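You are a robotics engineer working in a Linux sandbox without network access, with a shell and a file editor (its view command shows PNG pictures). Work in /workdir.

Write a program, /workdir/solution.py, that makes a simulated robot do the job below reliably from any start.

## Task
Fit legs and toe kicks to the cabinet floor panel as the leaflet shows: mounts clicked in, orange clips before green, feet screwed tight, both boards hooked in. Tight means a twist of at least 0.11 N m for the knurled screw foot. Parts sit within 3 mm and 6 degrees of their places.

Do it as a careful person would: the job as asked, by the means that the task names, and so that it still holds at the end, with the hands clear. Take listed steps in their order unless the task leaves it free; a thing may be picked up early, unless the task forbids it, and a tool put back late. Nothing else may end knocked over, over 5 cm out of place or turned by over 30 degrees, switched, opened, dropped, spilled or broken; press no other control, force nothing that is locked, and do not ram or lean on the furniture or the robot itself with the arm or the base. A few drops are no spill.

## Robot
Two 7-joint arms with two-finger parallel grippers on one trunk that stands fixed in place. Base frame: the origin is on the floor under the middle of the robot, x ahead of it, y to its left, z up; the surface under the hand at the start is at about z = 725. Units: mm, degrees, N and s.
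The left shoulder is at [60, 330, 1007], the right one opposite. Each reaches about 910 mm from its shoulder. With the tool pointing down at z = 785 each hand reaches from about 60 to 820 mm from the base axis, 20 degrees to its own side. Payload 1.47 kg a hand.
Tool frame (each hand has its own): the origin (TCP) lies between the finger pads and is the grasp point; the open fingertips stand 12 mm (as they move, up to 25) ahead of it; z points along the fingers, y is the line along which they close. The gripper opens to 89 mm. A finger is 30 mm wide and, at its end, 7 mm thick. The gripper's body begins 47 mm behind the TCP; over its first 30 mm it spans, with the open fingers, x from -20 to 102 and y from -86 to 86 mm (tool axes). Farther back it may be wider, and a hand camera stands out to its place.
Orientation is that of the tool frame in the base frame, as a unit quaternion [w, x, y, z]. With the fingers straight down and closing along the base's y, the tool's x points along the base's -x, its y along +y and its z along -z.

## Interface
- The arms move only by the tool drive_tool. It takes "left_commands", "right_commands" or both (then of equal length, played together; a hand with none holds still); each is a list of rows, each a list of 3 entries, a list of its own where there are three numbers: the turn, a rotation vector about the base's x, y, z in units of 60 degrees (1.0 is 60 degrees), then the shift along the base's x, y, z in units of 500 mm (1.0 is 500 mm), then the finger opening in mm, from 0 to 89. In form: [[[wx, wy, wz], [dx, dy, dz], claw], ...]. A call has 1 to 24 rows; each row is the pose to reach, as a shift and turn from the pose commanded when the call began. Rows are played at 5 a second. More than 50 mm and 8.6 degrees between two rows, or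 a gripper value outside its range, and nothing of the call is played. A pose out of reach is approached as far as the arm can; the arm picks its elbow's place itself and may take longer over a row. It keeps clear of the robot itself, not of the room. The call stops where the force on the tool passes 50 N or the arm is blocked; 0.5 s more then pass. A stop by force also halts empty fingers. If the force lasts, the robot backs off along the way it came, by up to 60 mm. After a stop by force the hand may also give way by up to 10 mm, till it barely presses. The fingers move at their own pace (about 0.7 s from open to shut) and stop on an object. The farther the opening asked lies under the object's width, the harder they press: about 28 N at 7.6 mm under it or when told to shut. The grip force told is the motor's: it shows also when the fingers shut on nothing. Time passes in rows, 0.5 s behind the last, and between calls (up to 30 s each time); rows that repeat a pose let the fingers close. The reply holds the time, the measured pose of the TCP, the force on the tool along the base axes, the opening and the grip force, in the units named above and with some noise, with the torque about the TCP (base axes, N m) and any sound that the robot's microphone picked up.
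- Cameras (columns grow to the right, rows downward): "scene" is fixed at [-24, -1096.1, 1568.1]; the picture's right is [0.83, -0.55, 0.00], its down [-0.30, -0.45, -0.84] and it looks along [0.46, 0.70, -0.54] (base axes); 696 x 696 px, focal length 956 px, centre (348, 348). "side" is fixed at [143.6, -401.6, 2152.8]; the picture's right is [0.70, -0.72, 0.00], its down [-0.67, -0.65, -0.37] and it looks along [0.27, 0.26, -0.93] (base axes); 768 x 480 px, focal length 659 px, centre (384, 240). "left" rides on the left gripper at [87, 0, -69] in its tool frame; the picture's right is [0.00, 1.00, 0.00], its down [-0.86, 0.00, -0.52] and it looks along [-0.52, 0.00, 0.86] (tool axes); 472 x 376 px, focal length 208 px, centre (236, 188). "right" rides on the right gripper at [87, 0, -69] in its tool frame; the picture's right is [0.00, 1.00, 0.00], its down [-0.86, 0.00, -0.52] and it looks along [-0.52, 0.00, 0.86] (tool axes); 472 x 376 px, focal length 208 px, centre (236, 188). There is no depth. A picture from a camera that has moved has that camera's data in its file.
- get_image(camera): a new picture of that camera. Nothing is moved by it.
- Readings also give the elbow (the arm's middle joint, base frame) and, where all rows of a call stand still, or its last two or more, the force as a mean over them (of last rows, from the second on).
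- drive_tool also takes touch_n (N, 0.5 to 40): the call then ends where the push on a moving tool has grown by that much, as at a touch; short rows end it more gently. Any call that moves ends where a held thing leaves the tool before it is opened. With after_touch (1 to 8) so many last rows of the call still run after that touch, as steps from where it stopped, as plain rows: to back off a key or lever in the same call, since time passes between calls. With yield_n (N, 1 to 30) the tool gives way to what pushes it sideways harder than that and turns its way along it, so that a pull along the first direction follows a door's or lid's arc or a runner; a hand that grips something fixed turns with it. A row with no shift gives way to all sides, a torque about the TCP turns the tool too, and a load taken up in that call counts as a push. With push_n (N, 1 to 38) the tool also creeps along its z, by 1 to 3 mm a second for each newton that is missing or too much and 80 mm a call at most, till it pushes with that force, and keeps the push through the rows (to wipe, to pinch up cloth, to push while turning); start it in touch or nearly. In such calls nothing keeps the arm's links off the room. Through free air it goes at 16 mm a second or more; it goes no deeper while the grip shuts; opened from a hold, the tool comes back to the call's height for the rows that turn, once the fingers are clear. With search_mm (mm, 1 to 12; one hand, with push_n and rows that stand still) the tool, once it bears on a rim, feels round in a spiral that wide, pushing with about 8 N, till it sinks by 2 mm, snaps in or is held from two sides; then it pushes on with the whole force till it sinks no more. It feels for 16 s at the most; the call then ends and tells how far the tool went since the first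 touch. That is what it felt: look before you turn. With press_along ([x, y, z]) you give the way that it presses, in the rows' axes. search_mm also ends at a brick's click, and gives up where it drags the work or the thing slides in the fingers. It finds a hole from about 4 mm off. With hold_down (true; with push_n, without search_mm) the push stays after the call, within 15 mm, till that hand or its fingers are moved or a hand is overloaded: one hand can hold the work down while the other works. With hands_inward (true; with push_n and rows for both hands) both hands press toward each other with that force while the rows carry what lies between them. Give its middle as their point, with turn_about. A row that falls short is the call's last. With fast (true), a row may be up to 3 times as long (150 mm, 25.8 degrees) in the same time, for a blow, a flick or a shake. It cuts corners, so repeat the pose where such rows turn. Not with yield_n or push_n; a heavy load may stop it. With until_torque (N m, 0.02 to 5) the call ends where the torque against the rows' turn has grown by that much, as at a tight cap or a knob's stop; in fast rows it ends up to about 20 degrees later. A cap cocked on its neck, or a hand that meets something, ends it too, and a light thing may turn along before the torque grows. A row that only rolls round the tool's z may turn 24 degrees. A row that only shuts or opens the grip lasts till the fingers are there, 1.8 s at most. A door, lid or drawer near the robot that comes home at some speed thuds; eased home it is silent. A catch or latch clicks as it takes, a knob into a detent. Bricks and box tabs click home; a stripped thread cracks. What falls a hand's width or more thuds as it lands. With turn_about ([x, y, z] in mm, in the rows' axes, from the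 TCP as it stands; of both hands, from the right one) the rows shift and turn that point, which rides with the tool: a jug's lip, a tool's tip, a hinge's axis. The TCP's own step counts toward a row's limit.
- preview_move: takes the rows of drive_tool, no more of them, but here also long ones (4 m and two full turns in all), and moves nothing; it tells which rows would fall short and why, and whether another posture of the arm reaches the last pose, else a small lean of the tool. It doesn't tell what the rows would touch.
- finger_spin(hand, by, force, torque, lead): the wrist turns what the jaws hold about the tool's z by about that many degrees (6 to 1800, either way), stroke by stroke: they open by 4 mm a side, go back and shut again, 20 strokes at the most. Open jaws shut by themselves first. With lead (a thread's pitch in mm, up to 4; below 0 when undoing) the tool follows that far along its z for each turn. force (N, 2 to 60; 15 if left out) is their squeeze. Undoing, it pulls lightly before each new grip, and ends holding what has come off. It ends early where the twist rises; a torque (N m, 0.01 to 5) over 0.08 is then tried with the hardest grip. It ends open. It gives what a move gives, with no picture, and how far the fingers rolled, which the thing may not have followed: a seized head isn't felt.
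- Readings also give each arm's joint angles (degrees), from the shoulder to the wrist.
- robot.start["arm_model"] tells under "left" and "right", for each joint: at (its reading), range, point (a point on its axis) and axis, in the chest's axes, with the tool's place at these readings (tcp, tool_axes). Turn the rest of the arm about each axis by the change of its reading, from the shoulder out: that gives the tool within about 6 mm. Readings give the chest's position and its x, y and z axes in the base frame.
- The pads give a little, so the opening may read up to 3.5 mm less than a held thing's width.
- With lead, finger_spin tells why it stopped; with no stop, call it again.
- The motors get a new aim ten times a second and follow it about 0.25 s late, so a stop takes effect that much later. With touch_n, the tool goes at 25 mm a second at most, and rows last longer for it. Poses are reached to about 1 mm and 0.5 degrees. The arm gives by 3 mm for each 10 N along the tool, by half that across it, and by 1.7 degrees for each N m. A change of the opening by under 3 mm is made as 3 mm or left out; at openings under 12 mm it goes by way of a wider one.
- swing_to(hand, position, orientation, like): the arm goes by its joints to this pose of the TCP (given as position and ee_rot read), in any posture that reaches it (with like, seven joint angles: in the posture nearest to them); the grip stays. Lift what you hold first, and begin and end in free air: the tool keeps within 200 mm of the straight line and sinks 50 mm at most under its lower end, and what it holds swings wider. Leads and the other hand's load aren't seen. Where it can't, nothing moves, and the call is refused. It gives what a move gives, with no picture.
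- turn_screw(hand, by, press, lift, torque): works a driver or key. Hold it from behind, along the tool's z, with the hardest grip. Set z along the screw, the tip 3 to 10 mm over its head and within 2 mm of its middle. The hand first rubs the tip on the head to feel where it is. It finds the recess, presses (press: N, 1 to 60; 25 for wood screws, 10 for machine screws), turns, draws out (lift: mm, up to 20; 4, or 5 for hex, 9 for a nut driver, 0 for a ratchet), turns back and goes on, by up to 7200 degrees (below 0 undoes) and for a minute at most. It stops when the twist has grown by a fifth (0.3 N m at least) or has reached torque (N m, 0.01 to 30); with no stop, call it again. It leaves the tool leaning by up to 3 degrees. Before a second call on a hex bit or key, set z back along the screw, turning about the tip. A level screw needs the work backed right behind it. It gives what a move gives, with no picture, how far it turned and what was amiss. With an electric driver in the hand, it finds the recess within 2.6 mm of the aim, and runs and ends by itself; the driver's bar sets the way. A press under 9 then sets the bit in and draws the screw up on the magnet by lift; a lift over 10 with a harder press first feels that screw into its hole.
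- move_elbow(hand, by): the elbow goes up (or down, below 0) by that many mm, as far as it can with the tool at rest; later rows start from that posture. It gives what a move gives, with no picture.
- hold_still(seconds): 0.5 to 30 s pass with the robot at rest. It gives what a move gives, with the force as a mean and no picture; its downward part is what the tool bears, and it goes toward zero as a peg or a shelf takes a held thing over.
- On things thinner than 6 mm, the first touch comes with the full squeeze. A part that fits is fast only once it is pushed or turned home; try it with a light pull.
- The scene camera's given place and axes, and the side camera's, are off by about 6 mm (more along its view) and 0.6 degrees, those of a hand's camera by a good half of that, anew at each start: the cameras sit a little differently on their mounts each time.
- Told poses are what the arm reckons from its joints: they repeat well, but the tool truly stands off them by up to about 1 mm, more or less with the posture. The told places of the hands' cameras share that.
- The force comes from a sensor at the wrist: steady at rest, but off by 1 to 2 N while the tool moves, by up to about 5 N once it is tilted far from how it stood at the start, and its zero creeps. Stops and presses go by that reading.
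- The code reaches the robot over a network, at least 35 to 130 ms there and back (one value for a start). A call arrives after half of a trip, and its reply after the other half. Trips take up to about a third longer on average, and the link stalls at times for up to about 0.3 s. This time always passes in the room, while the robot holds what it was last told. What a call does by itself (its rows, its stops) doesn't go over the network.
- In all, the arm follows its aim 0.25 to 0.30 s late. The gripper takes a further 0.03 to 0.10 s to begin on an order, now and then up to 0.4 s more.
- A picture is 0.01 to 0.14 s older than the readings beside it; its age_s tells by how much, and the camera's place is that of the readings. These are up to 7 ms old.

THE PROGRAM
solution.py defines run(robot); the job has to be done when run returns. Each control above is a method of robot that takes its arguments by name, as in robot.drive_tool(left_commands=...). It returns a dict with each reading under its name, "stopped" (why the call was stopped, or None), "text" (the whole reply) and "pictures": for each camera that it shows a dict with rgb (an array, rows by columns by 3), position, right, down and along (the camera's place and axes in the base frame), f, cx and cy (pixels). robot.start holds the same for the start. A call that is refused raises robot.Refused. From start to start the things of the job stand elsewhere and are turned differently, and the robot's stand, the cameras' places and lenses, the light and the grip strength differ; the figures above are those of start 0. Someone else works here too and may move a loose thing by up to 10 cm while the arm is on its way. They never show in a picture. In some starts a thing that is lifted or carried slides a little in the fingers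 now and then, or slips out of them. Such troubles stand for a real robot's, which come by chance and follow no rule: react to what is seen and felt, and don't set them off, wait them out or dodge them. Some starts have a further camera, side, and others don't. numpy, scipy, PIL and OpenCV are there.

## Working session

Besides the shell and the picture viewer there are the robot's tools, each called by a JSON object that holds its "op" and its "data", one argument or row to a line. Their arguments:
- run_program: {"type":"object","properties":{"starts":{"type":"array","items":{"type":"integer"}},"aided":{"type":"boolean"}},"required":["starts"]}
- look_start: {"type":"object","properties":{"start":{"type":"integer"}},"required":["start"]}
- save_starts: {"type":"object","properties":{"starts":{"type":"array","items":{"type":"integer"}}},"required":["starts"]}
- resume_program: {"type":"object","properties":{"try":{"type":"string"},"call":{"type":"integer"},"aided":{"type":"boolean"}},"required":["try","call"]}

Start 0 reads:
time_s: 0.0
left_position: [486.5, 269.8, 1014.2]
left_ee_rot: [0.0, 0.001, 1.0, 0.001]
left_wrist_force: [0.0, 0.0, 0.0]
left_wrist_torque: [0.0, 0.0, 0.0]
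left_opening: 88.9
left_grip_force: 0.1
left_joint angles: [77.4, -20.7, -60.9, 118.2, -19.0, 73.2, -156.3]
left_elbow: [86.8, 417.9, 1290.1]
right_position: [378.2, -101.4, 1061.0]
right_ee_rot: [0.0, 0.0, 1.0, 0.0]
right_wrist_force: [0.0, 0.0, 0.0]
right_wrist_torque: [0.0, 0.0, 0.0]
right_opening: 88.9
right_grip_force: 0.1
right_joint angles: [49.3, -17.4, -11.6, 118.9, -3.5, 78.2, -141.1]
right_elbow: [42.9, -365.9, 1302.0]
chest position: [0.1, 0.1, 1007.1]
chest axes: [[1.0, 0.0, 0.0], [0.0, 1.0, 0.0], [0.0, 0.0, 1.0]]
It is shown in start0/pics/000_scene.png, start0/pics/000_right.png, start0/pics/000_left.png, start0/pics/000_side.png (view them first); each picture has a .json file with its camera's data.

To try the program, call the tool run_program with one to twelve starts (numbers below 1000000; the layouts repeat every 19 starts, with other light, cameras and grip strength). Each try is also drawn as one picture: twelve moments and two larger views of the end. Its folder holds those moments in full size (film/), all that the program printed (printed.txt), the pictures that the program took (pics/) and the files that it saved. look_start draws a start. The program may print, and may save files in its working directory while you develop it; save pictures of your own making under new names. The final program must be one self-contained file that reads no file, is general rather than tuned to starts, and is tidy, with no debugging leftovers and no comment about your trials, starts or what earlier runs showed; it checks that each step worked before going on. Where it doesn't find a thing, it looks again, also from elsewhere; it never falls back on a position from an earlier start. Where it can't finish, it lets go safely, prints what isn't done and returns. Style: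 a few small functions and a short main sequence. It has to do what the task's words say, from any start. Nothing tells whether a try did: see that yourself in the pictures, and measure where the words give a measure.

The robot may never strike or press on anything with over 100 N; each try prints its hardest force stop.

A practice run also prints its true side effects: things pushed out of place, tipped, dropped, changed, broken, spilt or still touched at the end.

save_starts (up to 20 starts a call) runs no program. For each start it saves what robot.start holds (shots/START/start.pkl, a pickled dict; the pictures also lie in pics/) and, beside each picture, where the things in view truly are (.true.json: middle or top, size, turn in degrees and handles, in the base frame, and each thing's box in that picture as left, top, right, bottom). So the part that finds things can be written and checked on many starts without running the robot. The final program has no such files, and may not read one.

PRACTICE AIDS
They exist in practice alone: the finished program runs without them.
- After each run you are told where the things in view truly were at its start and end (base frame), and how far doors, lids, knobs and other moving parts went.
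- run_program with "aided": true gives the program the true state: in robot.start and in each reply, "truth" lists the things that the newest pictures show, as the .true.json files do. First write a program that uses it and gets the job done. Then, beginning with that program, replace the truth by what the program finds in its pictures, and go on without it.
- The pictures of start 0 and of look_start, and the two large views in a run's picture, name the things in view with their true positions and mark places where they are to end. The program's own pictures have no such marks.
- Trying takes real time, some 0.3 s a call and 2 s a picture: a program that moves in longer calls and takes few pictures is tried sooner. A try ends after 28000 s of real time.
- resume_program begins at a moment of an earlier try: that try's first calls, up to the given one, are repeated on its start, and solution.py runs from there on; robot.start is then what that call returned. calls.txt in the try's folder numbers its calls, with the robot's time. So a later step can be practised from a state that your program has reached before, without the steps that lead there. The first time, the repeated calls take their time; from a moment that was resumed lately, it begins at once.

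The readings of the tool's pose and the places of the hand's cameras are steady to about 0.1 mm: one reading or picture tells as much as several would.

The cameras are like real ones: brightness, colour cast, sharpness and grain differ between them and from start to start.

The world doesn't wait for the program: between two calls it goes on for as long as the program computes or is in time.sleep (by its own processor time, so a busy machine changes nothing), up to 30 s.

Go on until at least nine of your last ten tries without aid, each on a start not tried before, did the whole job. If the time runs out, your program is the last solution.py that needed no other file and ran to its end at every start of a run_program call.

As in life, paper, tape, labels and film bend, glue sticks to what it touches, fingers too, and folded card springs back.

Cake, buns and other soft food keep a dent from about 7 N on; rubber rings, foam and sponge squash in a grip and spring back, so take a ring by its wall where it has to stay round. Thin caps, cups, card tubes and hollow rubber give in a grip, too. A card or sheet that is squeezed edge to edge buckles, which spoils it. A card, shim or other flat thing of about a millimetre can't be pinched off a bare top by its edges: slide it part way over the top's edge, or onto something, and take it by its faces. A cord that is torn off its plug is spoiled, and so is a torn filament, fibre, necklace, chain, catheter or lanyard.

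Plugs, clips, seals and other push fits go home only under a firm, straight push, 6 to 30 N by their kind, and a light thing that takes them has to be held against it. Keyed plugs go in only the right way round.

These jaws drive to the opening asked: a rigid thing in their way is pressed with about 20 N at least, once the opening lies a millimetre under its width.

```bash
cd /workdir; ls -laR . | head -50; cat start0/pics/*.json; nproc; free -g; python3 -V; pip list 2>/dev/null
```

```text
.:
total 16
drwxr-xr-x  4 agent agent 4096 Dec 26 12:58 .
drwxr-xr-x 22 root  root  4096 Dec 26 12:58 ..
drwxr-xr-x  2 agent agent 4096 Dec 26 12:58 pics
drwxr-xr-x  3 agent agent 4096 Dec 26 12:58 start0

./pics:
total 8
drwxr-xr-x 2 agent agent 4096 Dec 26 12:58 .
drwxr-xr-x 4 agent agent 4096 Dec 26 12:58 ..

./start0:
total 12
drwxr-xr-x 3 agent agent 4096 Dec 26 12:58 .
drwxr-xr-x 4 agent agent 4096 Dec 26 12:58 ..
drwxr-xr-x 2 agent agent 4096 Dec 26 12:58 pics

./start0/pics:
total 1892
drwxr-xr-x 2 agent agent   4096 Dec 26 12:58 .
drwxr-xr-x 3 agent agent   4096 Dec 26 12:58 ..
-rw-r--r-- 1 agent agent    191 Jan  1  1970 000_left.json
-rw-r--r-- 1 agent agent 280744 Jan  1  1970 000_left.png
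-rw-r--r-- 1 agent agent    191 Jan  1  1970 000_right.json
-rw-r--r-- 1 agent agent 295668 Jan  1  1970 000_right.png
-rw-r--r-- 1 agent agent    197 Jan  1  1970 000_scene.json
-rw-r--r-- 1 agent agent 781951 Jan  1  1970 000_scene.png
-rw-r--r-- 1 agent agent    196 Jan  1  1970 000_side.json
-rw-r--r-- 1 agent agent 546556 Jan  1  1970 000_side.png
{"position": [399.3, 269.6, 1083.1], "right": [0.002, 1.0, 0.002], "down": [0.8562, -0.0028, 0.5166], "along": [0.5166, 0.0007, -0.8562], "f": 208.1, "cx": 236.0, "cy": 188.0, "age_s": 0.019}{"position": [292.0, -101.2, 1130.4], "right": [0.0007, 1.0, 0.0005], "down": [0.8563, -0.0008, 0.5165], "along": [0.5165, 0.0, -0.8563], "f": 208.1, "cx": 236.0, "cy": 188.0, "age_s": 0.051}{"position": [-24.0, -1096.1, 1568.1], "right": [0.8339, -0.552, 0.0], "down": [-0.3001, -0.4534, -0.8393], "along": [0.4633, 0.6998, -0.5437], "f": 956.1, "cx": 348.0, "cy": 348.0, "age_s": 0.102}{"position": [143.6, -401.6, 2152.8], "right": [0.6967, -0.7174, 0.0], "down": [-0.6657, -0.6465, -0.3725], "along": [0.2672, 0.2595, -0.928], "f": 659.4, "cx": 384.0, "cy": 240.0, "age_s": 0.104}2
               total        used        free      shared  buff/cache   available
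Mem:               3           0           3           0           0           3
Swap:              0           0           0
Python 3.13.15
```

View /workdir/start0/pics/000_scene.png

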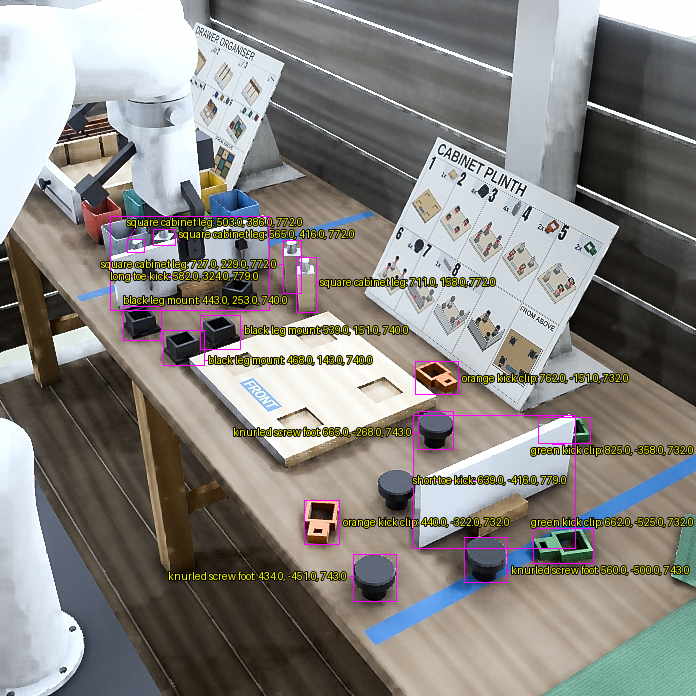

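View /workdir/start0/pics/000_right.png

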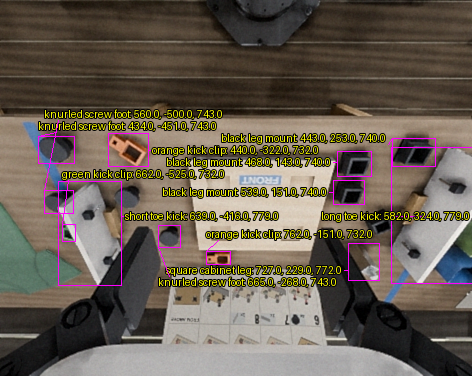

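View /workdir/start0/pics/000_left.png

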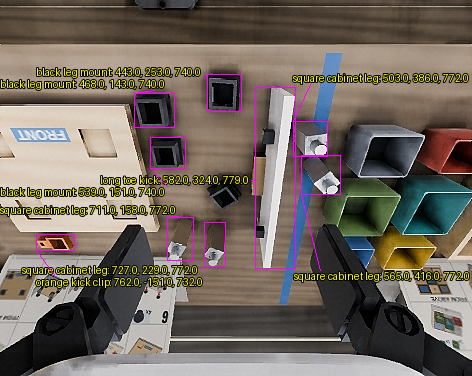

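View /workdir/start0/pics/000_side.png

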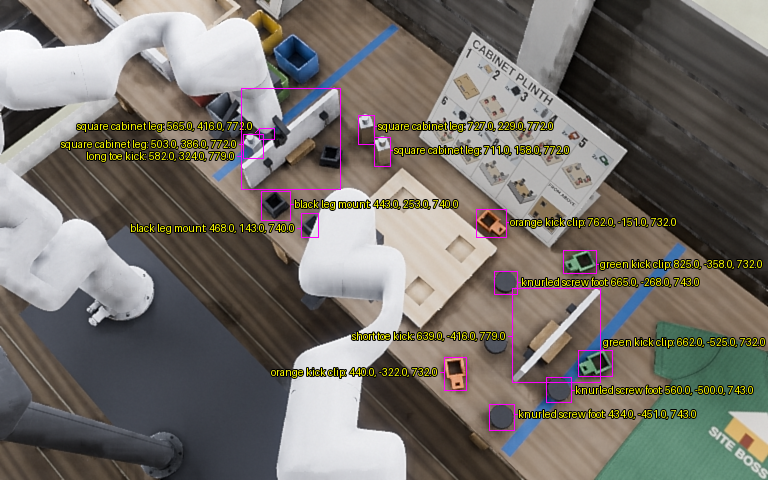

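{"op": "save_starts", "data": {
  "starts": [0,1,2,3,4,5,6,7,8,9,10,11,12,13,14,15,16,17,18]
}}

```text
shots/0: start.pkl, pics/000_scene.true.json, pics/000_right.true.json, pics/000_left.true.json, pics/000_side.true.json
shots/1: start.pkl, pics/000_scene.true.json, pics/000_right.true.json, pics/000_left.true.json, pics/000_side.true.json
shots/2: start.pkl, pics/000_scene.true.json, pics/000_right.true.json, pics/000_left.true.json, pics/000_side.true.json
shots/3: start.pkl, pics/000_scene.true.json, pics/000_right.true.json, pics/000_left.true.json, pics/000_side.true.json
shots/4: start.pkl, pics/000_scene.true.json, pics/000_right.true.json, pics/000_left.true.json, pics/000_side.true.json
shots/5: start.pkl, pics/000_scene.true.json, pics/000_right.true.json, pics/000_left.true.json, pics/000_side.true.json
shots/6: start.pkl, pics/000_scene.true.json, pics/000_right.true.json, pics/000_left.true.json, pics/000_side.true.json
shots/7: start.pkl, pics/000_scene.true.json, pics/000_right.true.json, pics/000_left.true.json, pics/000_side.true.json
shots/8: start.pkl, pics/000_scene.true.json, pics/000_right.true.json, pics/000_left.true.json, pics/000_side.true.json
shots/9: start.pkl, pics/000_scene.true.json, pics/000_right.true.json, pics/000_left.true.json, pics/000_side.true.json
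shots/10: start.pkl, pics/000_scene.true.json, pics/000_right.true.json, pics/000_left.true.json, pics/000_side.true.json
shots/11: start.pkl, pics/000_scene.true.json, pics/000_right.true.json, pics/000_left.true.json, pics/000_side.true.json
shots/12: start.pkl, pics/000_scene.true.json, pics/000_right.true.json, pics/000_left.true.json, pics/000_side.true.json
shots/13: start.pkl, pics/000_scene.true.json, pics/000_right.true.json, pics/000_left.true.json, pics/000_side.true.json
shots/14: start.pkl, pics/000_scene.true.json, pics/000_right.true.json, pics/000_left.true.json, pics/000_side.true.json
shots/15: start.pkl, pics/000_scene.true.json, pics/000_right.true.json, pics/000_left.true.json, pics/000_side.true.json
shots/16: start.pkl, pics/000_scene.true.json, pics/000_right.true.json, pics/000_left.true.json, pics/000_side.true.json
shots/17: start.pkl, pics/000_scene.true.json, pics/000_right.true.json, pics/000_left.true.json, pics/000_side.true.json
shots/18: start.pkl, pics/000_scene.true.json, pics/000_right.true.json, pics/000_left.true.json, pics/000_side.true.json
```

```bash
cd /workdir; ls shots/0 shots/0/pics; cat shots/0/pics/000_scene.true.json; echo; python3 -c "
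import pickle
s=pickle.load(open('shots/0/start.pkl','rb'))
for k,v in s.items():
    if k=='pictures':
        for c,p in v.items(): print(c,{a:(b if a!='rgb' else b.shape) for a,b in p.items()})
    else: print(k,v)
"; python3 -c "
import numpy, scipy, cv2, PIL; print(numpy.__version__, scipy.__version__, cv2.__version__, PIL.__version__)
try:
    import matplotlib; print('mpl')
except Exception as e: print(e)
"; which gcc g++ cc
```

```text
shots/0:
pics
start.pkl

shots/0/pics:
000_left.json
000_left.png
000_left.true.json
000_right.json
000_right.png
000_right.true.json
000_scene.json
000_scene.png
000_scene.true.json
000_side.json
000_side.png
000_side.true.json
{"time_s": 0.0, "things": [{"name": "square cabinet leg", "centre": [727.0, 229.0, 772.0], "size": [30.0, 30.0, 95.0], "yaw": 150.0, "tilt": 0, "foot_top_z": [725.0, 820.0], "box": [283, 240, 301, 293]}, {"name": "square cabinet leg", "centre": [503.0, 386.0, 772.0], "size": [30.0, 30.0, 95.0], "yaw": -172.0, "tilt": 0, "foot_top_z": [725.0, 820.0], "box": [127, 239, 144, 252]}, {"name": "square cabinet leg", "centre": [711.0, 158.0, 772.0], "size": [30.0, 30.0, 95.0], "yaw": 152.0, "tilt": 0, "foot_top_z": [725.0, 820.0], "box": [296, 257, 316, 312]}, {"name": "square cabinet leg", "centre": [565.0, 416.0, 772.0], "size": [30.0, 30.0, 95.0], "yaw": 135.0, "tilt": 0, "foot_top_z": [725.0, 820.0], "box": [153, 229, 175, 245]}, {"name": "orange kick clip", "centre": [440.0, -322.0, 732.0], "size": [40.0, 64.0, 14.0], "yaw": -39.0, "tilt": 0, "foot_top_z": [725.0, 739.0], "box": [304, 500, 339, 544]}, {"name": "orange kick clip", "centre": [762.0, -151.0, 732.0], "size": [40.0, 64.0, 14.0], "yaw": 0.0, "tilt": 0, "foot_top_z": [725.0, 739.0], "box": [415, 361, 458, 394]}, {"name": "green kick clip", "centre":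 [662.0, -525.0, 732.0], "size": [40.0, 64.0, 14.0], "yaw": -114.0, "tilt": 0, "foot_top_z": [725.0, 739.0], "box": [533, 528, 593, 563]}, {"name": "green kick clip", "centre": [825.0, -358.0, 732.0], "size": [40.0, 64.0, 14.0], "yaw": -117.0, "tilt": 0, "foot_top_z": [725.0, 739.0], "box": [538, 417, 590, 443]}, {"name": "long toe kick", "centre": [582.0, 324.0, 779.0], "size": [296.0, 28.0, 100.0], "yaw": 179.0, "tilt": 0, "foot_top_z": [729.0, 829.0], "box": [110, 216, 269, 310]}, {"name": "short toe kick", "centre": [639.0, -416.0, 779.0], "size": [243.0, 28.0, 100.0], "yaw": -1.0, "tilt": 0, "foot_top_z": [729.0, 829.0], "box": [413, 415, 575, 548]}, {"name": "black leg mount", "centre": [468.0, 143.0, 740.0], "size": [50.0, 50.0, 30.0], "yaw": -180.0, "tilt": 0, "foot_top_z": [725.0, 755.0], "box": [163, 330, 204, 365]}, {"name": "knurled screw foot", "centre": [434.0, -451.0, 743.0], "size": [49.0, 49.0, 37.0], "yaw": -24.0, "tilt": 0, "foot_top_z": [725.0, 762.0], "box": [353, 554, 396, 601]}, {"name": "black leg mount", "centre": [443.0, 253.0, 740.0], "size": [50.0, 50.0, 30.0], "yaw": 177.0, "tilt": 0, "foot_top_z": [725.0, 755.0], "box": [123, 306, 161, 340]}, {"name": "knurled screw foot", "centre": [560.0, -500.0, 743.0], "size": [49.0, 49.0, 37.0], "yaw": 175.0, "tilt": 0, "foot_top_z": [725.0, 762.0], "box": [464, 537, 507, 582]}, {"name": "black leg mount", "centre": [539.0, 151.0, 740.0], "size": [50.0, 50.0, 30.0], "yaw": -90.0, "tilt": 0, "foot_top_z": [725.0, 755.0], "box": [200, 315, 240, 349]}, {"name": "knurled screw foot", "centre": [665.0, -268.0, 743.0], "size": [49.0, 49.0, 37.0], "yaw": -106.0, "tilt": 0, "foot_top_z": [725.0, 762.0], "box": [418, 411, 453, 449]}]}
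stopped None
text time_s: 0.0
left_position: [486.5, 269.8, 1014.2]
left_ee_rot: [0.0, 0.001, 1.0, 0.001]
left_wrist_force: [0.0, 0.0, 0.0]
left_wrist_torque: [0.0, 0.0, 0.0]
left_opening: 88.9
left_grip_force: 0.1
left_joint angles: [77.4, -20.7, -60.9, 118.2, -19.0, 73.2, -156.3]
left_elbow: [86.8, 417.9, 1290.1]
right_position: [378.2, -101.4, 1061.0]
right_ee_rot: [0.0, 0.0, 1.0, 0.0]
right_wrist_force: [0.0, 0.0, 0.0]
right_wrist_torque: [0.0, 0.0, 0.0]
right_opening: 88.9
right_grip_force: 0.1
right_joint angles: [49.3, -17.4, -11.6, 118.9, -3.5, 78.2, -141.1]
right_elbow: [42.9, -365.9, 1302.0]
chest position: [0.1, 0.1, 1007.1]
chest axes: [[1.0, 0.0, 0.0], [0.0, 1.0, 0.0], [0.0, 0.0, 1.0]]
time_s 0.0
left_position [486.5, 269.8, 1014.2]
left_ee_rot [0.0, 0.001, 1.0, 0.001]
left_wrist_force [0.0, 0.0, 0.0]
left_wrist_torque [0.0, 0.0, 0.0]
left_opening 88.9
left_grip_force 0.1
left_joint angles [77.4, -20.7, -60.9, 118.2, -19.0, 73.2, -156.3]
left_elbow [86.8, 417.9, 1290.1]
right_position [378.2, -101.4, 1061.0]
right_ee_rot [0.0, 0.0, 1.0, 0.0]
right_wrist_force [0.0, 0.0, 0.0]
right_wrist_torque [0.0, 0.0, 0.0]
right_opening 88.9
right_grip_force 0.1
right_joint angles [49.3, -17.4, -11.6, 118.9, -3.5, 78.2, -141.1]
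right_elbow [42.9, -365.9, 1302.0]
chest position [0.1, 0.1, 1007.1]
chest axes [[1.0, 0.0, 0.0], [0.0, 1.0, 0.0], [0.0, 0.0, 1.0]]
scene {'position': array([  -24. , -1096.1,  1568.1]), 'right': array([ 0.8339, -0.552 ,  0.    ]), 'down': array([-0.3001, -0.4534, -0.8393]), 'along': array([ 0.4633,  0.6998, -0.5437]), 'f': 956.1, 'cx': 348.0, 'cy': 348.0, 'age_s': 0.102, 'rgb': (696, 696, 3)}
right {'position': array([ 292. , -101.2, 1130.4]), 'right': array([7.e-04, 1.e+00, 5.e-04]), 'down': array([ 8.563e-01, -8.000e-04,  5.165e-01]), 'along': array([ 0.5165,  0.    , -0.8563]), 'f': 208.1, 'cx': 236.0, 'cy': 188.0, 'age_s': 0.051, 'rgb': (376, 472, 3)}
left {'position': array([ 399.3,  269.6, 1083.1]), 'right': array([0.002, 1.   , 0.002]), 'down': array([ 0.8562, -0.0028,  0.5166]), 'along': array([ 5.166e-01,  7.000e-04, -8.562e-01]), 'f': 208.1, 'cx': 236.0, 'cy': 188.0, 'age_s': 0.019, 'rgb': (376, 472, 3)}
side {'position': array([ 143.6, -401.6, 2152.8]), 'right': array([ 0.6967, -0.7174,  0.    ]), 'down': array([-0.6657, -0.6465, -0.3725]), 'along': array([ 0.2672,  0.2595, -0.928 ]), 'f': 659.4, 'cx': 384.0, 'cy': 240.0, 'age_s': 0.104, 'rgb': (480, 768, 3)}
arm_model {'left': {'at': [77.35, -20.74, -60.88, 118.17, -18.99, 73.17, -156.27], 'range': [[-175.0, 175.0], [-116.0, 118.0], [-175.0, 175.0], [-3.0, 181.0], [-175.0, 175.0], [-95.0, 178.0], [-175.0, 175.0]], 'point': [[60.0, 330.0, 0.0], [60.0, 330.0, 0.0], [37.3, 431.2, 274.0], [87.3, 418.0, 283.1], [416.8, 300.1, 254.1], [416.8, 300.1, 254.1], [486.4, 269.6, 157.1]], 'axis': [[0.0, 0.0, -1.0], [0.9757, 0.219, 0.0], [0.0775, -0.3455, -0.9352], [0.296, 0.9037, -0.3093], [-0.8759, 0.386, 0.2896], [0.4039, 0.9148, 0.0022], [-0.0008, -0.002, 1.0]], 'slides': [False, False, False, False, False, False, False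], 'tcp': [486.5, 269.9, 7.3], 'tool_axes': [[-1.0, 0.0015, -0.0008], [0.0015, 1.0, 0.002], [0.0008, 0.002, -1.0]]}, 'right': {'at': [49.33, -17.37, -11.63, 118.88, -3.53, 78.16, -141.07], 'range': [[-175.0, 175.0], [-116.0, 118.0], [-175.0, 175.0], [-3.0, 181.0], [-175.0, 175.0], [-95.0, 178.0], [-175.0, 175.0]], 'point': [[60.0, -330.0, 0.0], [60.0, -330.0, 0.0], [3.0, -396.3, 279.6], [43.0, -366.0, 295.0], [319.1, -149.1, 300.5], [319.1, -149.1, 300.5], [378.2, -101.3, 203.6]], 'axis': [[0.0, 0.0, 1.0], [-0.7584, 0.6518, 0.0], [-0.1946, -0.2264, 0.9544], [-0.6175, 0.7843, 0.0602], [0.7614, 0.6151, -0.2048], [-0.6284, 0.7779, 0.0], [0.0002, 0.0002, -1.0]], 'slides': [False, False, False, False, False, False, False], 'tcp': [378.3, -101.3, 53.8], 'tool_axes': [[-1.0, -0.0001, -0.0002], [-0.0001, 1.0, 0.0002], [0.0002, 0.0002, -1.0]]}}
2.3.5 1.16.1 4.12.0 12.3.0
No module named 'matplotlib'which: no gcc in (/usr/local/sbin:/usr/local/bin:/usr/sbin:/usr/bin:/sbin:/bin)
which: no g++ in (/usr/local/sbin:/usr/local/bin:/usr/sbin:/usr/bin:/sbin:/bin)
which: no cc in (/usr/local/sbin:/usr/local/bin:/usr/sbin:/usr/bin:/sbin:/bin)
```

```bash
cd /workdir; cat > tools.py <<'E'
import json,glob,pickle,numpy as np,cv2
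def things(s):
    d={}
    for f in sorted(glob.glob(f'shots/{s}/pics/*.true.json')):
        for t in json.load(open(f))['things']:
            d[(t['name'],tuple(t['centre']))]=t
    return [d[k] for k in sorted(d)]
def start(s): return pickle.load(open(f'shots/{s}/start.pkl','rb'))
E
python3 -c "
from tools import *
for s in range(19):
    st=start(s)
    print('==',s,st['left_position'],st['right_position'],st['chest position'],list(st['pictures']),[ (c,p['f'],p['rgb'].shape) for c,p in st['pictures'].items()])
    for t in things(s):
        if s<3 or 'kick' in t['name'] and 'clip' not in t['name']: print('  ',t['name'],t['centre'],t['size'],t['yaw'],t['foot_top_z'],[k for k in t if k not in ('name','centre','size','yaw','foot_top_z','tilt','box')])
"
python3 -c "
from tools import *
ims=[cv2.imread(f'shots/{s}/pics/000_scene.png') for s in range(19)]
print([i.shape for i in ims])
for k in range(0,19,6):
    a=[cv2.resize(i,(660,660)) for i in ims[k:k+6]]
    while len(a)<6:a.append(a[0]*0)
    cv2.imwrite(f'/tmp/sc{k}.jpg',np.vstack([np.hstack(a[:3]),np.hstack(a[3:])]))
"
```

```text
== 0 [486.5, 269.8, 1014.2] [378.2, -101.4, 1061.0] [0.1, 0.1, 1007.1] ['scene', 'right', 'left', 'side'] [('scene', 956.1, (696, 696, 3)), ('right', 208.1, (376, 472, 3)), ('left', 208.1, (376, 472, 3)), ('side', 659.4, (480, 768, 3))]
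   black leg mount [443.0, 253.0, 740.0] [50.0, 50.0, 30.0] 177.0 [725.0, 755.0] []
   black leg mount [468.0, 143.0, 740.0] [50.0, 50.0, 30.0] -180.0 [725.0, 755.0] []
   black leg mount [539.0, 151.0, 740.0] [50.0, 50.0, 30.0] -90.0 [725.0, 755.0] []
   green kick clip [662.0, -525.0, 732.0] [40.0, 64.0, 14.0] -114.0 [725.0, 739.0] []
   green kick clip [825.0, -358.0, 732.0] [40.0, 64.0, 14.0] -117.0 [725.0, 739.0] []
   knurled screw foot [434.0, -451.0, 743.0] [49.0, 49.0, 37.0] -24.0 [725.0, 762.0] []
   knurled screw foot [560.0, -500.0, 743.0] [49.0, 49.0, 37.0] 175.0 [725.0, 762.0] []
   knurled screw foot [665.0, -268.0, 743.0] [49.0, 49.0, 37.0] -106.0 [725.0, 762.0] []
   long toe kick [582.0, 324.0, 779.0] [296.0, 28.0, 100.0] 179.0 [729.0, 829.0] []
   orange kick clip [440.0, -322.0, 732.0] [40.0, 64.0, 14.0] -39.0 [725.0, 739.0] []
   orange kick clip [762.0, -151.0, 732.0] [40.0, 64.0, 14.0] 0.0 [725.0, 739.0] []
   short toe kick [639.0, -416.0, 779.0] [243.0, 28.0, 100.0] -1.0 [729.0, 829.0] []
   square cabinet leg [503.0, 386.0, 772.0] [30.0, 30.0, 95.0] -172.0 [725.0, 820.0] []
   square cabinet leg [565.0, 416.0, 772.0] [30.0, 30.0, 95.0] 135.0 [725.0, 820.0] []
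   square cabinet leg [711.0, 158.0, 772.0] [30.0, 30.0, 95.0] 152.0 [725.0, 820.0] []
   square cabinet leg [727.0, 229.0, 772.0] [30.0, 30.0, 95.0] 150.0 [725.0, 820.0] []
== 1 [437.2, 151.8, 1012.8] [402.3, -228.6, 1069.7] [-0.0, -0.1, 1007.0] ['scene', 'right', 'left', 'side'] [('scene', 731.0, (696, 696, 3)), ('right', 208.1, (376, 472, 3)), ('left', 208.1, (376, 472, 3)), ('side', 614.0, (480, 768, 3))]
   black leg mount [469.0, 288.0, 740.0] [50.0, 50.0, 30.0] -23.0 [725.0, 755.0] []
   black leg mount [499.0, 63.0, 740.0] [50.0, 50.0, 30.0] -90.0 [725.0, 755.0] []
   black leg mount [612.0, 58.0, 740.0] [50.0, 50.0, 30.0] -97.0 [725.0, 755.0] []
   green kick clip [579.0, -447.0, 732.0] [40.0, 64.0, 14.0] 77.0 [725.0, 739.0] []
   green kick clip [731.0, -438.0, 732.0] [40.0, 64.0, 14.0] 100.0 [725.0, 739.0] []
   knurled screw foot [416.0, -156.0, 743.0] [49.0, 49.0, 37.0] -76.0 [725.0, 762.0] []
   knurled screw foot [433.0, -480.0, 743.0] [49.0, 49.0, 37.0] 107.0 [725.0, 762.0] []
   knurled screw foot [480.0, -376.0, 743.0] [49.0, 49.0, 37.0] 58.0 [725.0, 762.0] []
   long toe kick [559.0, 137.0, 775.0] [296.0, 28.0, 100.0] -5.0 [725.0, 825.0] []
   orange kick clip [585.0, -365.0, 732.0] [40.0, 64.0, 14.0] -99.0 [725.0, 739.0] []
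   orange kick clip [591.0, -632.0, 732.0] [40.0, 64.0, 14.0] 167.0 [725.0, 739.0] []
   short toe kick [610.0, -514.0, 779.0] [243.0, 28.0, 100.0] -1.0 [729.0, 829.0] []
   square cabinet leg [678.0, 206.0, 772.0] [30.0, 30.0, 95.0] -11.0 [725.0, 820.0] []
   square cabinet leg [717.0, 46.0, 772.0] [30.0, 30.0, 95.0] -131.0 [725.0, 820.0] []
   square cabinet leg [760.0, -113.0, 772.0] [30.0, 30.0, 95.0] -42.0 [725.0, 820.0] []
   square cabinet leg [851.0, 129.0, 772.0] [30.0, 30.0, 95.0] 54.0 [725.0, 820.0] []
== 2 [461.2, 270.3, 996.8] [435.5, -156.7, 1070.4] [-0.0, -0.1, 1007.2] ['scene', 'right', 'left', 'side'] [('scene', 796.2, (696, 696, 3)), ('right', 208.1, (376, 472, 3)), ('left', 208.1, (376, 472, 3)), ('side', 441.0, (480, 768, 3))]
   black leg mount [512.0, 1.0, 740.0] [50.0, 50.0, 30.0] -12.0 [725.0, 755.0] []
   black leg mount [521.0, 204.0, 740.0] [50.0, 50.0, 30.0] -48.0 [725.0, 755.0] []
   black leg mount [757.0, 208.0, 740.0] [50.0, 50.0, 30.0] 171.0 [725.0, 755.0] []
   green kick clip [613.0, -256.0, 732.0] [40.0, 64.0, 14.0] -16.0 [725.0, 739.0] []
   green kick clip [893.0, -341.0, 732.0] [40.0, 64.0, 14.0] 78.0 [725.0, 739.0] []
   knurled screw foot [499.0, -213.0, 743.0] [49.0, 49.0, 37.0] 124.0 [725.0, 762.0] []
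   knurled screw foot [601.0, -530.0, 743.0] [49.0, 49.0, 37.0] -97.0 [725.0, 762.0] []
   knurled screw foot [655.0, -344.0, 743.0] [49.0, 49.0, 37.0] -22.0 [725.0, 762.0] []
   long toe kick [692.0, 327.0, 779.0] [296.0, 28.0, 100.0] 177.0 [729.0, 829.0] []
   orange kick clip [536.0, -338.0, 732.0] [40.0, 64.0, 14.0] -84.0 [725.0, 739.0] []
   orange kick clip [778.0, -345.0, 732.0] [40.0, 64.0, 14.0] -126.0 [725.0, 739.0] []
   short toe kick [705.0, -421.0, 779.0] [243.0, 28.0, 100.0] 0.0 [729.0, 829.0] []
   square cabinet leg [599.0, 144.0, 772.0] [30.0, 30.0, 95.0] 141.0 [725.0, 820.0] []
   square cabinet leg [853.0, 243.0, 772.0] [30.0, 30.0, 95.0] 4.0 [725.0, 820.0] []
   square cabinet leg [899.0, 360.0, 772.0] [30.0, 30.0, 95.0] 74.0 [725.0, 820.0] []
   square cabinet leg [906.0, 211.0, 772.0] [30.0, 30.0, 95.0] 147.0 [725.0, 820.0] []
== 3 [471.6, 275.8, 1020.3] [438.3, -149.2, 992.4] [-0.1, -0.1, 1007.0] ['scene', 'right', 'left', 'side'] [('scene', 658.8, (696, 696, 3)), ('right', 208.1, (376, 472, 3)), ('left', 208.1, (376, 472, 3)), ('side', 552.8, (480, 768, 3))]
   long toe kick [584.0, 283.0, 779.0] [296.0, 28.0, 100.0] -178.0 [729.0, 829.0] []
   short toe kick [557.0, -481.0, 779.0] [243.0, 28.0, 100.0] 1.0 [729.0, 829.0] []
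== 4 [455.8, 278.6, 1006.0] [434.3, -160.0, 1018.1] [-0.1, 0.0, 1007.0] ['scene', 'right', 'left', 'side'] [('scene', 617.9, (696, 696, 3)), ('right', 208.1, (376, 472, 3)), ('left', 208.1, (376, 472, 3)), ('side', 435.3, (480, 768, 3))]
   long toe kick [562.0, 330.0, 775.0] [296.0, 28.0, 100.0] -166.0 [725.0, 825.0] []
   short toe kick [480.0, -552.0, 775.0] [243.0, 28.0, 100.0] 165.0 [725.0, 825.0] []
== 5 [444.0, 283.2, 1031.8] [452.3, -98.4, 989.0] [0.2, 0.1, 1007.2] ['scene', 'right', 'left', 'side'] [('scene', 756.3, (696, 696, 3)), ('right', 208.1, (376, 472, 3)), ('left', 208.1, (376, 472, 3)), ('side', 565.8, (480, 768, 3))]
   long toe kick [590.0, 327.0, 779.0] [296.0, 28.0, 100.0] -180.0 [729.0, 829.0] []
   short toe kick [594.0, -489.0, 775.0] [243.0, 28.0, 100.0] -2.0 [725.0, 825.0] []
== 6 [431.6, 257.9, 1037.1] [443.8, -133.2, 1004.9] [-0.1, 0.1, 1006.9] ['scene', 'right', 'left', 'side'] [('scene', 615.8, (696, 696, 3)), ('right', 208.1, (376, 472, 3)), ('left', 208.1, (376, 472, 3)), ('side', 659.4, (480, 768, 3))]
   long toe kick [560.0, 323.0, 779.0] [296.0, 28.0, 100.0] -166.0 [729.0, 829.0] []
   short toe kick [594.0, -485.0, 779.0] [243.0, 28.0, 100.0] 3.0 [729.0, 829.0] []
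== 7 [448.1, 269.4, 1070.0] [443.0, -133.7, 1013.5] [-0.1, -0.1, 1007.1] ['scene', 'right', 'left', 'side'] [('scene', 956.1, (696, 696, 3)), ('right', 208.1, (376, 472, 3)), ('left', 208.1, (376, 472, 3)), ('side', 524.7, (480, 768, 3))]
   long toe kick [713.0, 332.0, 779.0] [296.0, 28.0, 100.0] -174.0 [729.0, 829.0] []
   short toe kick [539.0, -498.0, 775.0] [243.0, 28.0, 100.0] -25.0 [725.0, 825.0] []
== 8 [504.8, 332.9, 1017.3] [460.3, -50.0, 1028.8] [0.0, 0.3, 1007.1] ['scene', 'right', 'left', 'side'] [('scene', 622.7, (696, 696, 3)), ('right', 208.1, (376, 472, 3)), ('left', 208.1, (376, 472, 3)), ('side', 569.1, (480, 768, 3))]
   long toe kick [550.0, 365.0, 779.0] [296.0, 28.0, 100.0] 175.0 [729.0, 829.0] []
   short toe kick [650.0, -513.0, 775.0] [243.0, 28.0, 100.0] 22.0 [725.0, 825.0] []
== 9 [388.5, 251.5, 1062.0] [448.0, -116.9, 1022.5] [0.1, 0.0, 1007.0] ['scene', 'right', 'left', 'side'] [('scene', 620.8, (696, 696, 3)), ('right', 208.1, (376, 472, 3)), ('left', 208.1, (376, 472, 3)), ('side', 429.8, (480, 768, 3))]
   long toe kick [646.0, 275.0, 779.0] [296.0, 28.0, 100.0] -180.0 [729.0, 829.0] []
   short toe kick [759.0, -506.0, 779.0] [243.0, 28.0, 100.0] -1.0 [729.0, 829.0] []
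== 10 [478.0, 313.3, 983.8] [433.3, -162.9, 1052.4] [0.0, 0.2, 1007.1] ['scene', 'right', 'left', 'side'] [('scene', 818.6, (696, 696, 3)), ('right', 208.1, (376, 472, 3)), ('left', 208.1, (376, 472, 3)), ('side', 659.4, (480, 768, 3))]
   long toe kick [546.0, 322.0, 779.0] [296.0, 28.0, 100.0] -179.0 [729.0, 829.0] []
   short toe kick [576.0, -470.0, 779.0] [243.0, 28.0, 100.0] 1.0 [729.0, 829.0] []
== 11 [388.2, 252.0, 1073.3] [446.6, -121.2, 975.6] [-0.1, 0.0, 1007.0] ['scene', 'right', 'left', 'side'] [('scene', 854.9, (696, 696, 3)), ('right', 208.1, (376, 472, 3)), ('left', 208.1, (376, 472, 3)), ('side', 659.4, (480, 768, 3))]
   long toe kick [674.0, 343.0, 779.0] [296.0, 28.0, 100.0] 165.0 [729.0, 829.0] []
   short toe kick [617.0, -439.0, 779.0] [243.0, 28.0, 100.0] 14.0 [729.0, 829.0] []
== 12 [402.2, 228.9, 1073.8] [387.6, -60.0, 1052.9] [0.1, -0.1, 1007.2] ['scene', 'right', 'left', 'side'] [('scene', 643.2, (696, 696, 3)), ('right', 208.1, (376, 472, 3)), ('left', 208.1, (376, 472, 3)), ('side', 435.6, (480, 768, 3))]
   long toe kick [710.0, 307.0, 775.0] [296.0, 28.0, 100.0] 0.0 [725.0, 825.0] []
   short toe kick [628.0, -414.0, 779.0] [243.0, 28.0, 100.0] 5.0 [729.0, 829.0] []
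== 13 [402.5, 318.2, 1059.3] [386.1, -66.0, 1066.1] [-0.0, -0.2, 1007.0] ['scene', 'right', 'left', 'side'] [('scene', 659.4, (696, 696, 3)), ('right', 208.1, (376, 472, 3)), ('left', 208.1, (376, 472, 3)), ('side', 659.4, (480, 768, 3))]
   long toe kick [640.0, 377.0, 779.0] [296.0, 28.0, 100.0] -180.0 [729.0, 829.0] []
   short toe kick [647.0, -377.0, 779.0] [243.0, 28.0, 100.0] 0.0 [729.0, 829.0] []
== 14 [438.5, 240.8, 998.6] [447.2, -118.7, 980.6] [0.1, 0.1, 1007.1] ['scene', 'right', 'left', 'side'] [('scene', 628.0, (696, 696, 3)), ('right', 208.1, (376, 472, 3)), ('left', 208.1, (376, 472, 3)), ('side', 536.2, (480, 768, 3))]
   long toe kick [555.0, 355.0, 775.0] [296.0, 28.0, 100.0] 175.0 [725.0, 825.0] []
   short toe kick [599.0, -475.0, 779.0] [243.0, 28.0, 100.0] -2.0 [729.0, 829.0] []
== 15 [401.2, 230.6, 1073.6] [384.6, -73.5, 1057.2] [0.2, -0.0, 1006.9] ['scene', 'right', 'left', 'side'] [('scene', 558.0, (696, 696, 3)), ('right', 208.1, (376, 472, 3)), ('left', 208.1, (376, 472, 3)), ('side', 629.9, (480, 768, 3))]
   long toe kick [682.0, 279.0, 779.0] [296.0, 28.0, 100.0] -180.0 [729.0, 829.0] []
   short toe kick [754.0, -481.0, 775.0] [243.0, 28.0, 100.0] 171.0 [725.0, 825.0] []
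== 16 [446.1, 123.8, 1054.9] [420.4, -193.1, 1073.1] [-0.0, -0.0, 1007.1] ['scene', 'right', 'left', 'side'] [('scene', 616.4, (696, 696, 3)), ('right', 208.1, (376, 472, 3)), ('left', 208.1, (376, 472, 3)), ('side', 536.1, (480, 768, 3))]
   long toe kick [566.0, 272.0, 779.0] [296.0, 28.0, 100.0] -179.0 [729.0, 829.0] []
   short toe kick [739.0, -478.0, 775.0] [243.0, 28.0, 100.0] -106.0 [725.0, 825.0] []
== 17 [469.9, 253.7, 1011.2] [438.5, -147.5, 1050.6] [-0.1, -0.1, 1007.2] ['scene', 'right', 'left', 'side'] [('scene', 956.1, (696, 696, 3)), ('right', 208.1, (376, 472, 3)), ('left', 208.1, (376, 472, 3)), ('side', 452.3, (480, 768, 3))]
   long toe kick [547.0, 415.0, 775.0] [296.0, 28.0, 100.0] 175.0 [725.0, 825.0] []
   short toe kick [583.0, -523.0, 775.0] [243.0, 28.0, 100.0] -8.0 [725.0, 825.0] []
== 18 [488.6, 216.2, 994.7] [435.6, -156.7, 1012.9] [0.1, 0.0, 1007.1] ['scene', 'right', 'left', 'side'] [('scene', 609.3, (696, 696, 3)), ('right', 208.1, (376, 472, 3)), ('left', 208.1, (376, 472, 3)), ('side', 516.8, (480, 768, 3))]
   long toe kick [577.0, 272.0, 779.0] [296.0, 28.0, 100.0] -179.0 [729.0, 829.0] []
   short toe kick [598.0, -480.0, 779.0] [243.0, 28.0, 100.0] 1.0 [729.0, 829.0] []
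[(696, 696, 3), (696, 696, 3), (696, 696, 3), (696, 696, 3), (696, 696, 3), (696, 696, 3), (696, 696, 3), (696, 696, 3), (696, 696, 3), (696, 696, 3), (696, 696, 3), (696, 696, 3), (696, 696, 3), (696, 696, 3), (696, 696, 3), (696, 696, 3), (696, 696, 3), (696, 696, 3), (696, 696, 3)]
```

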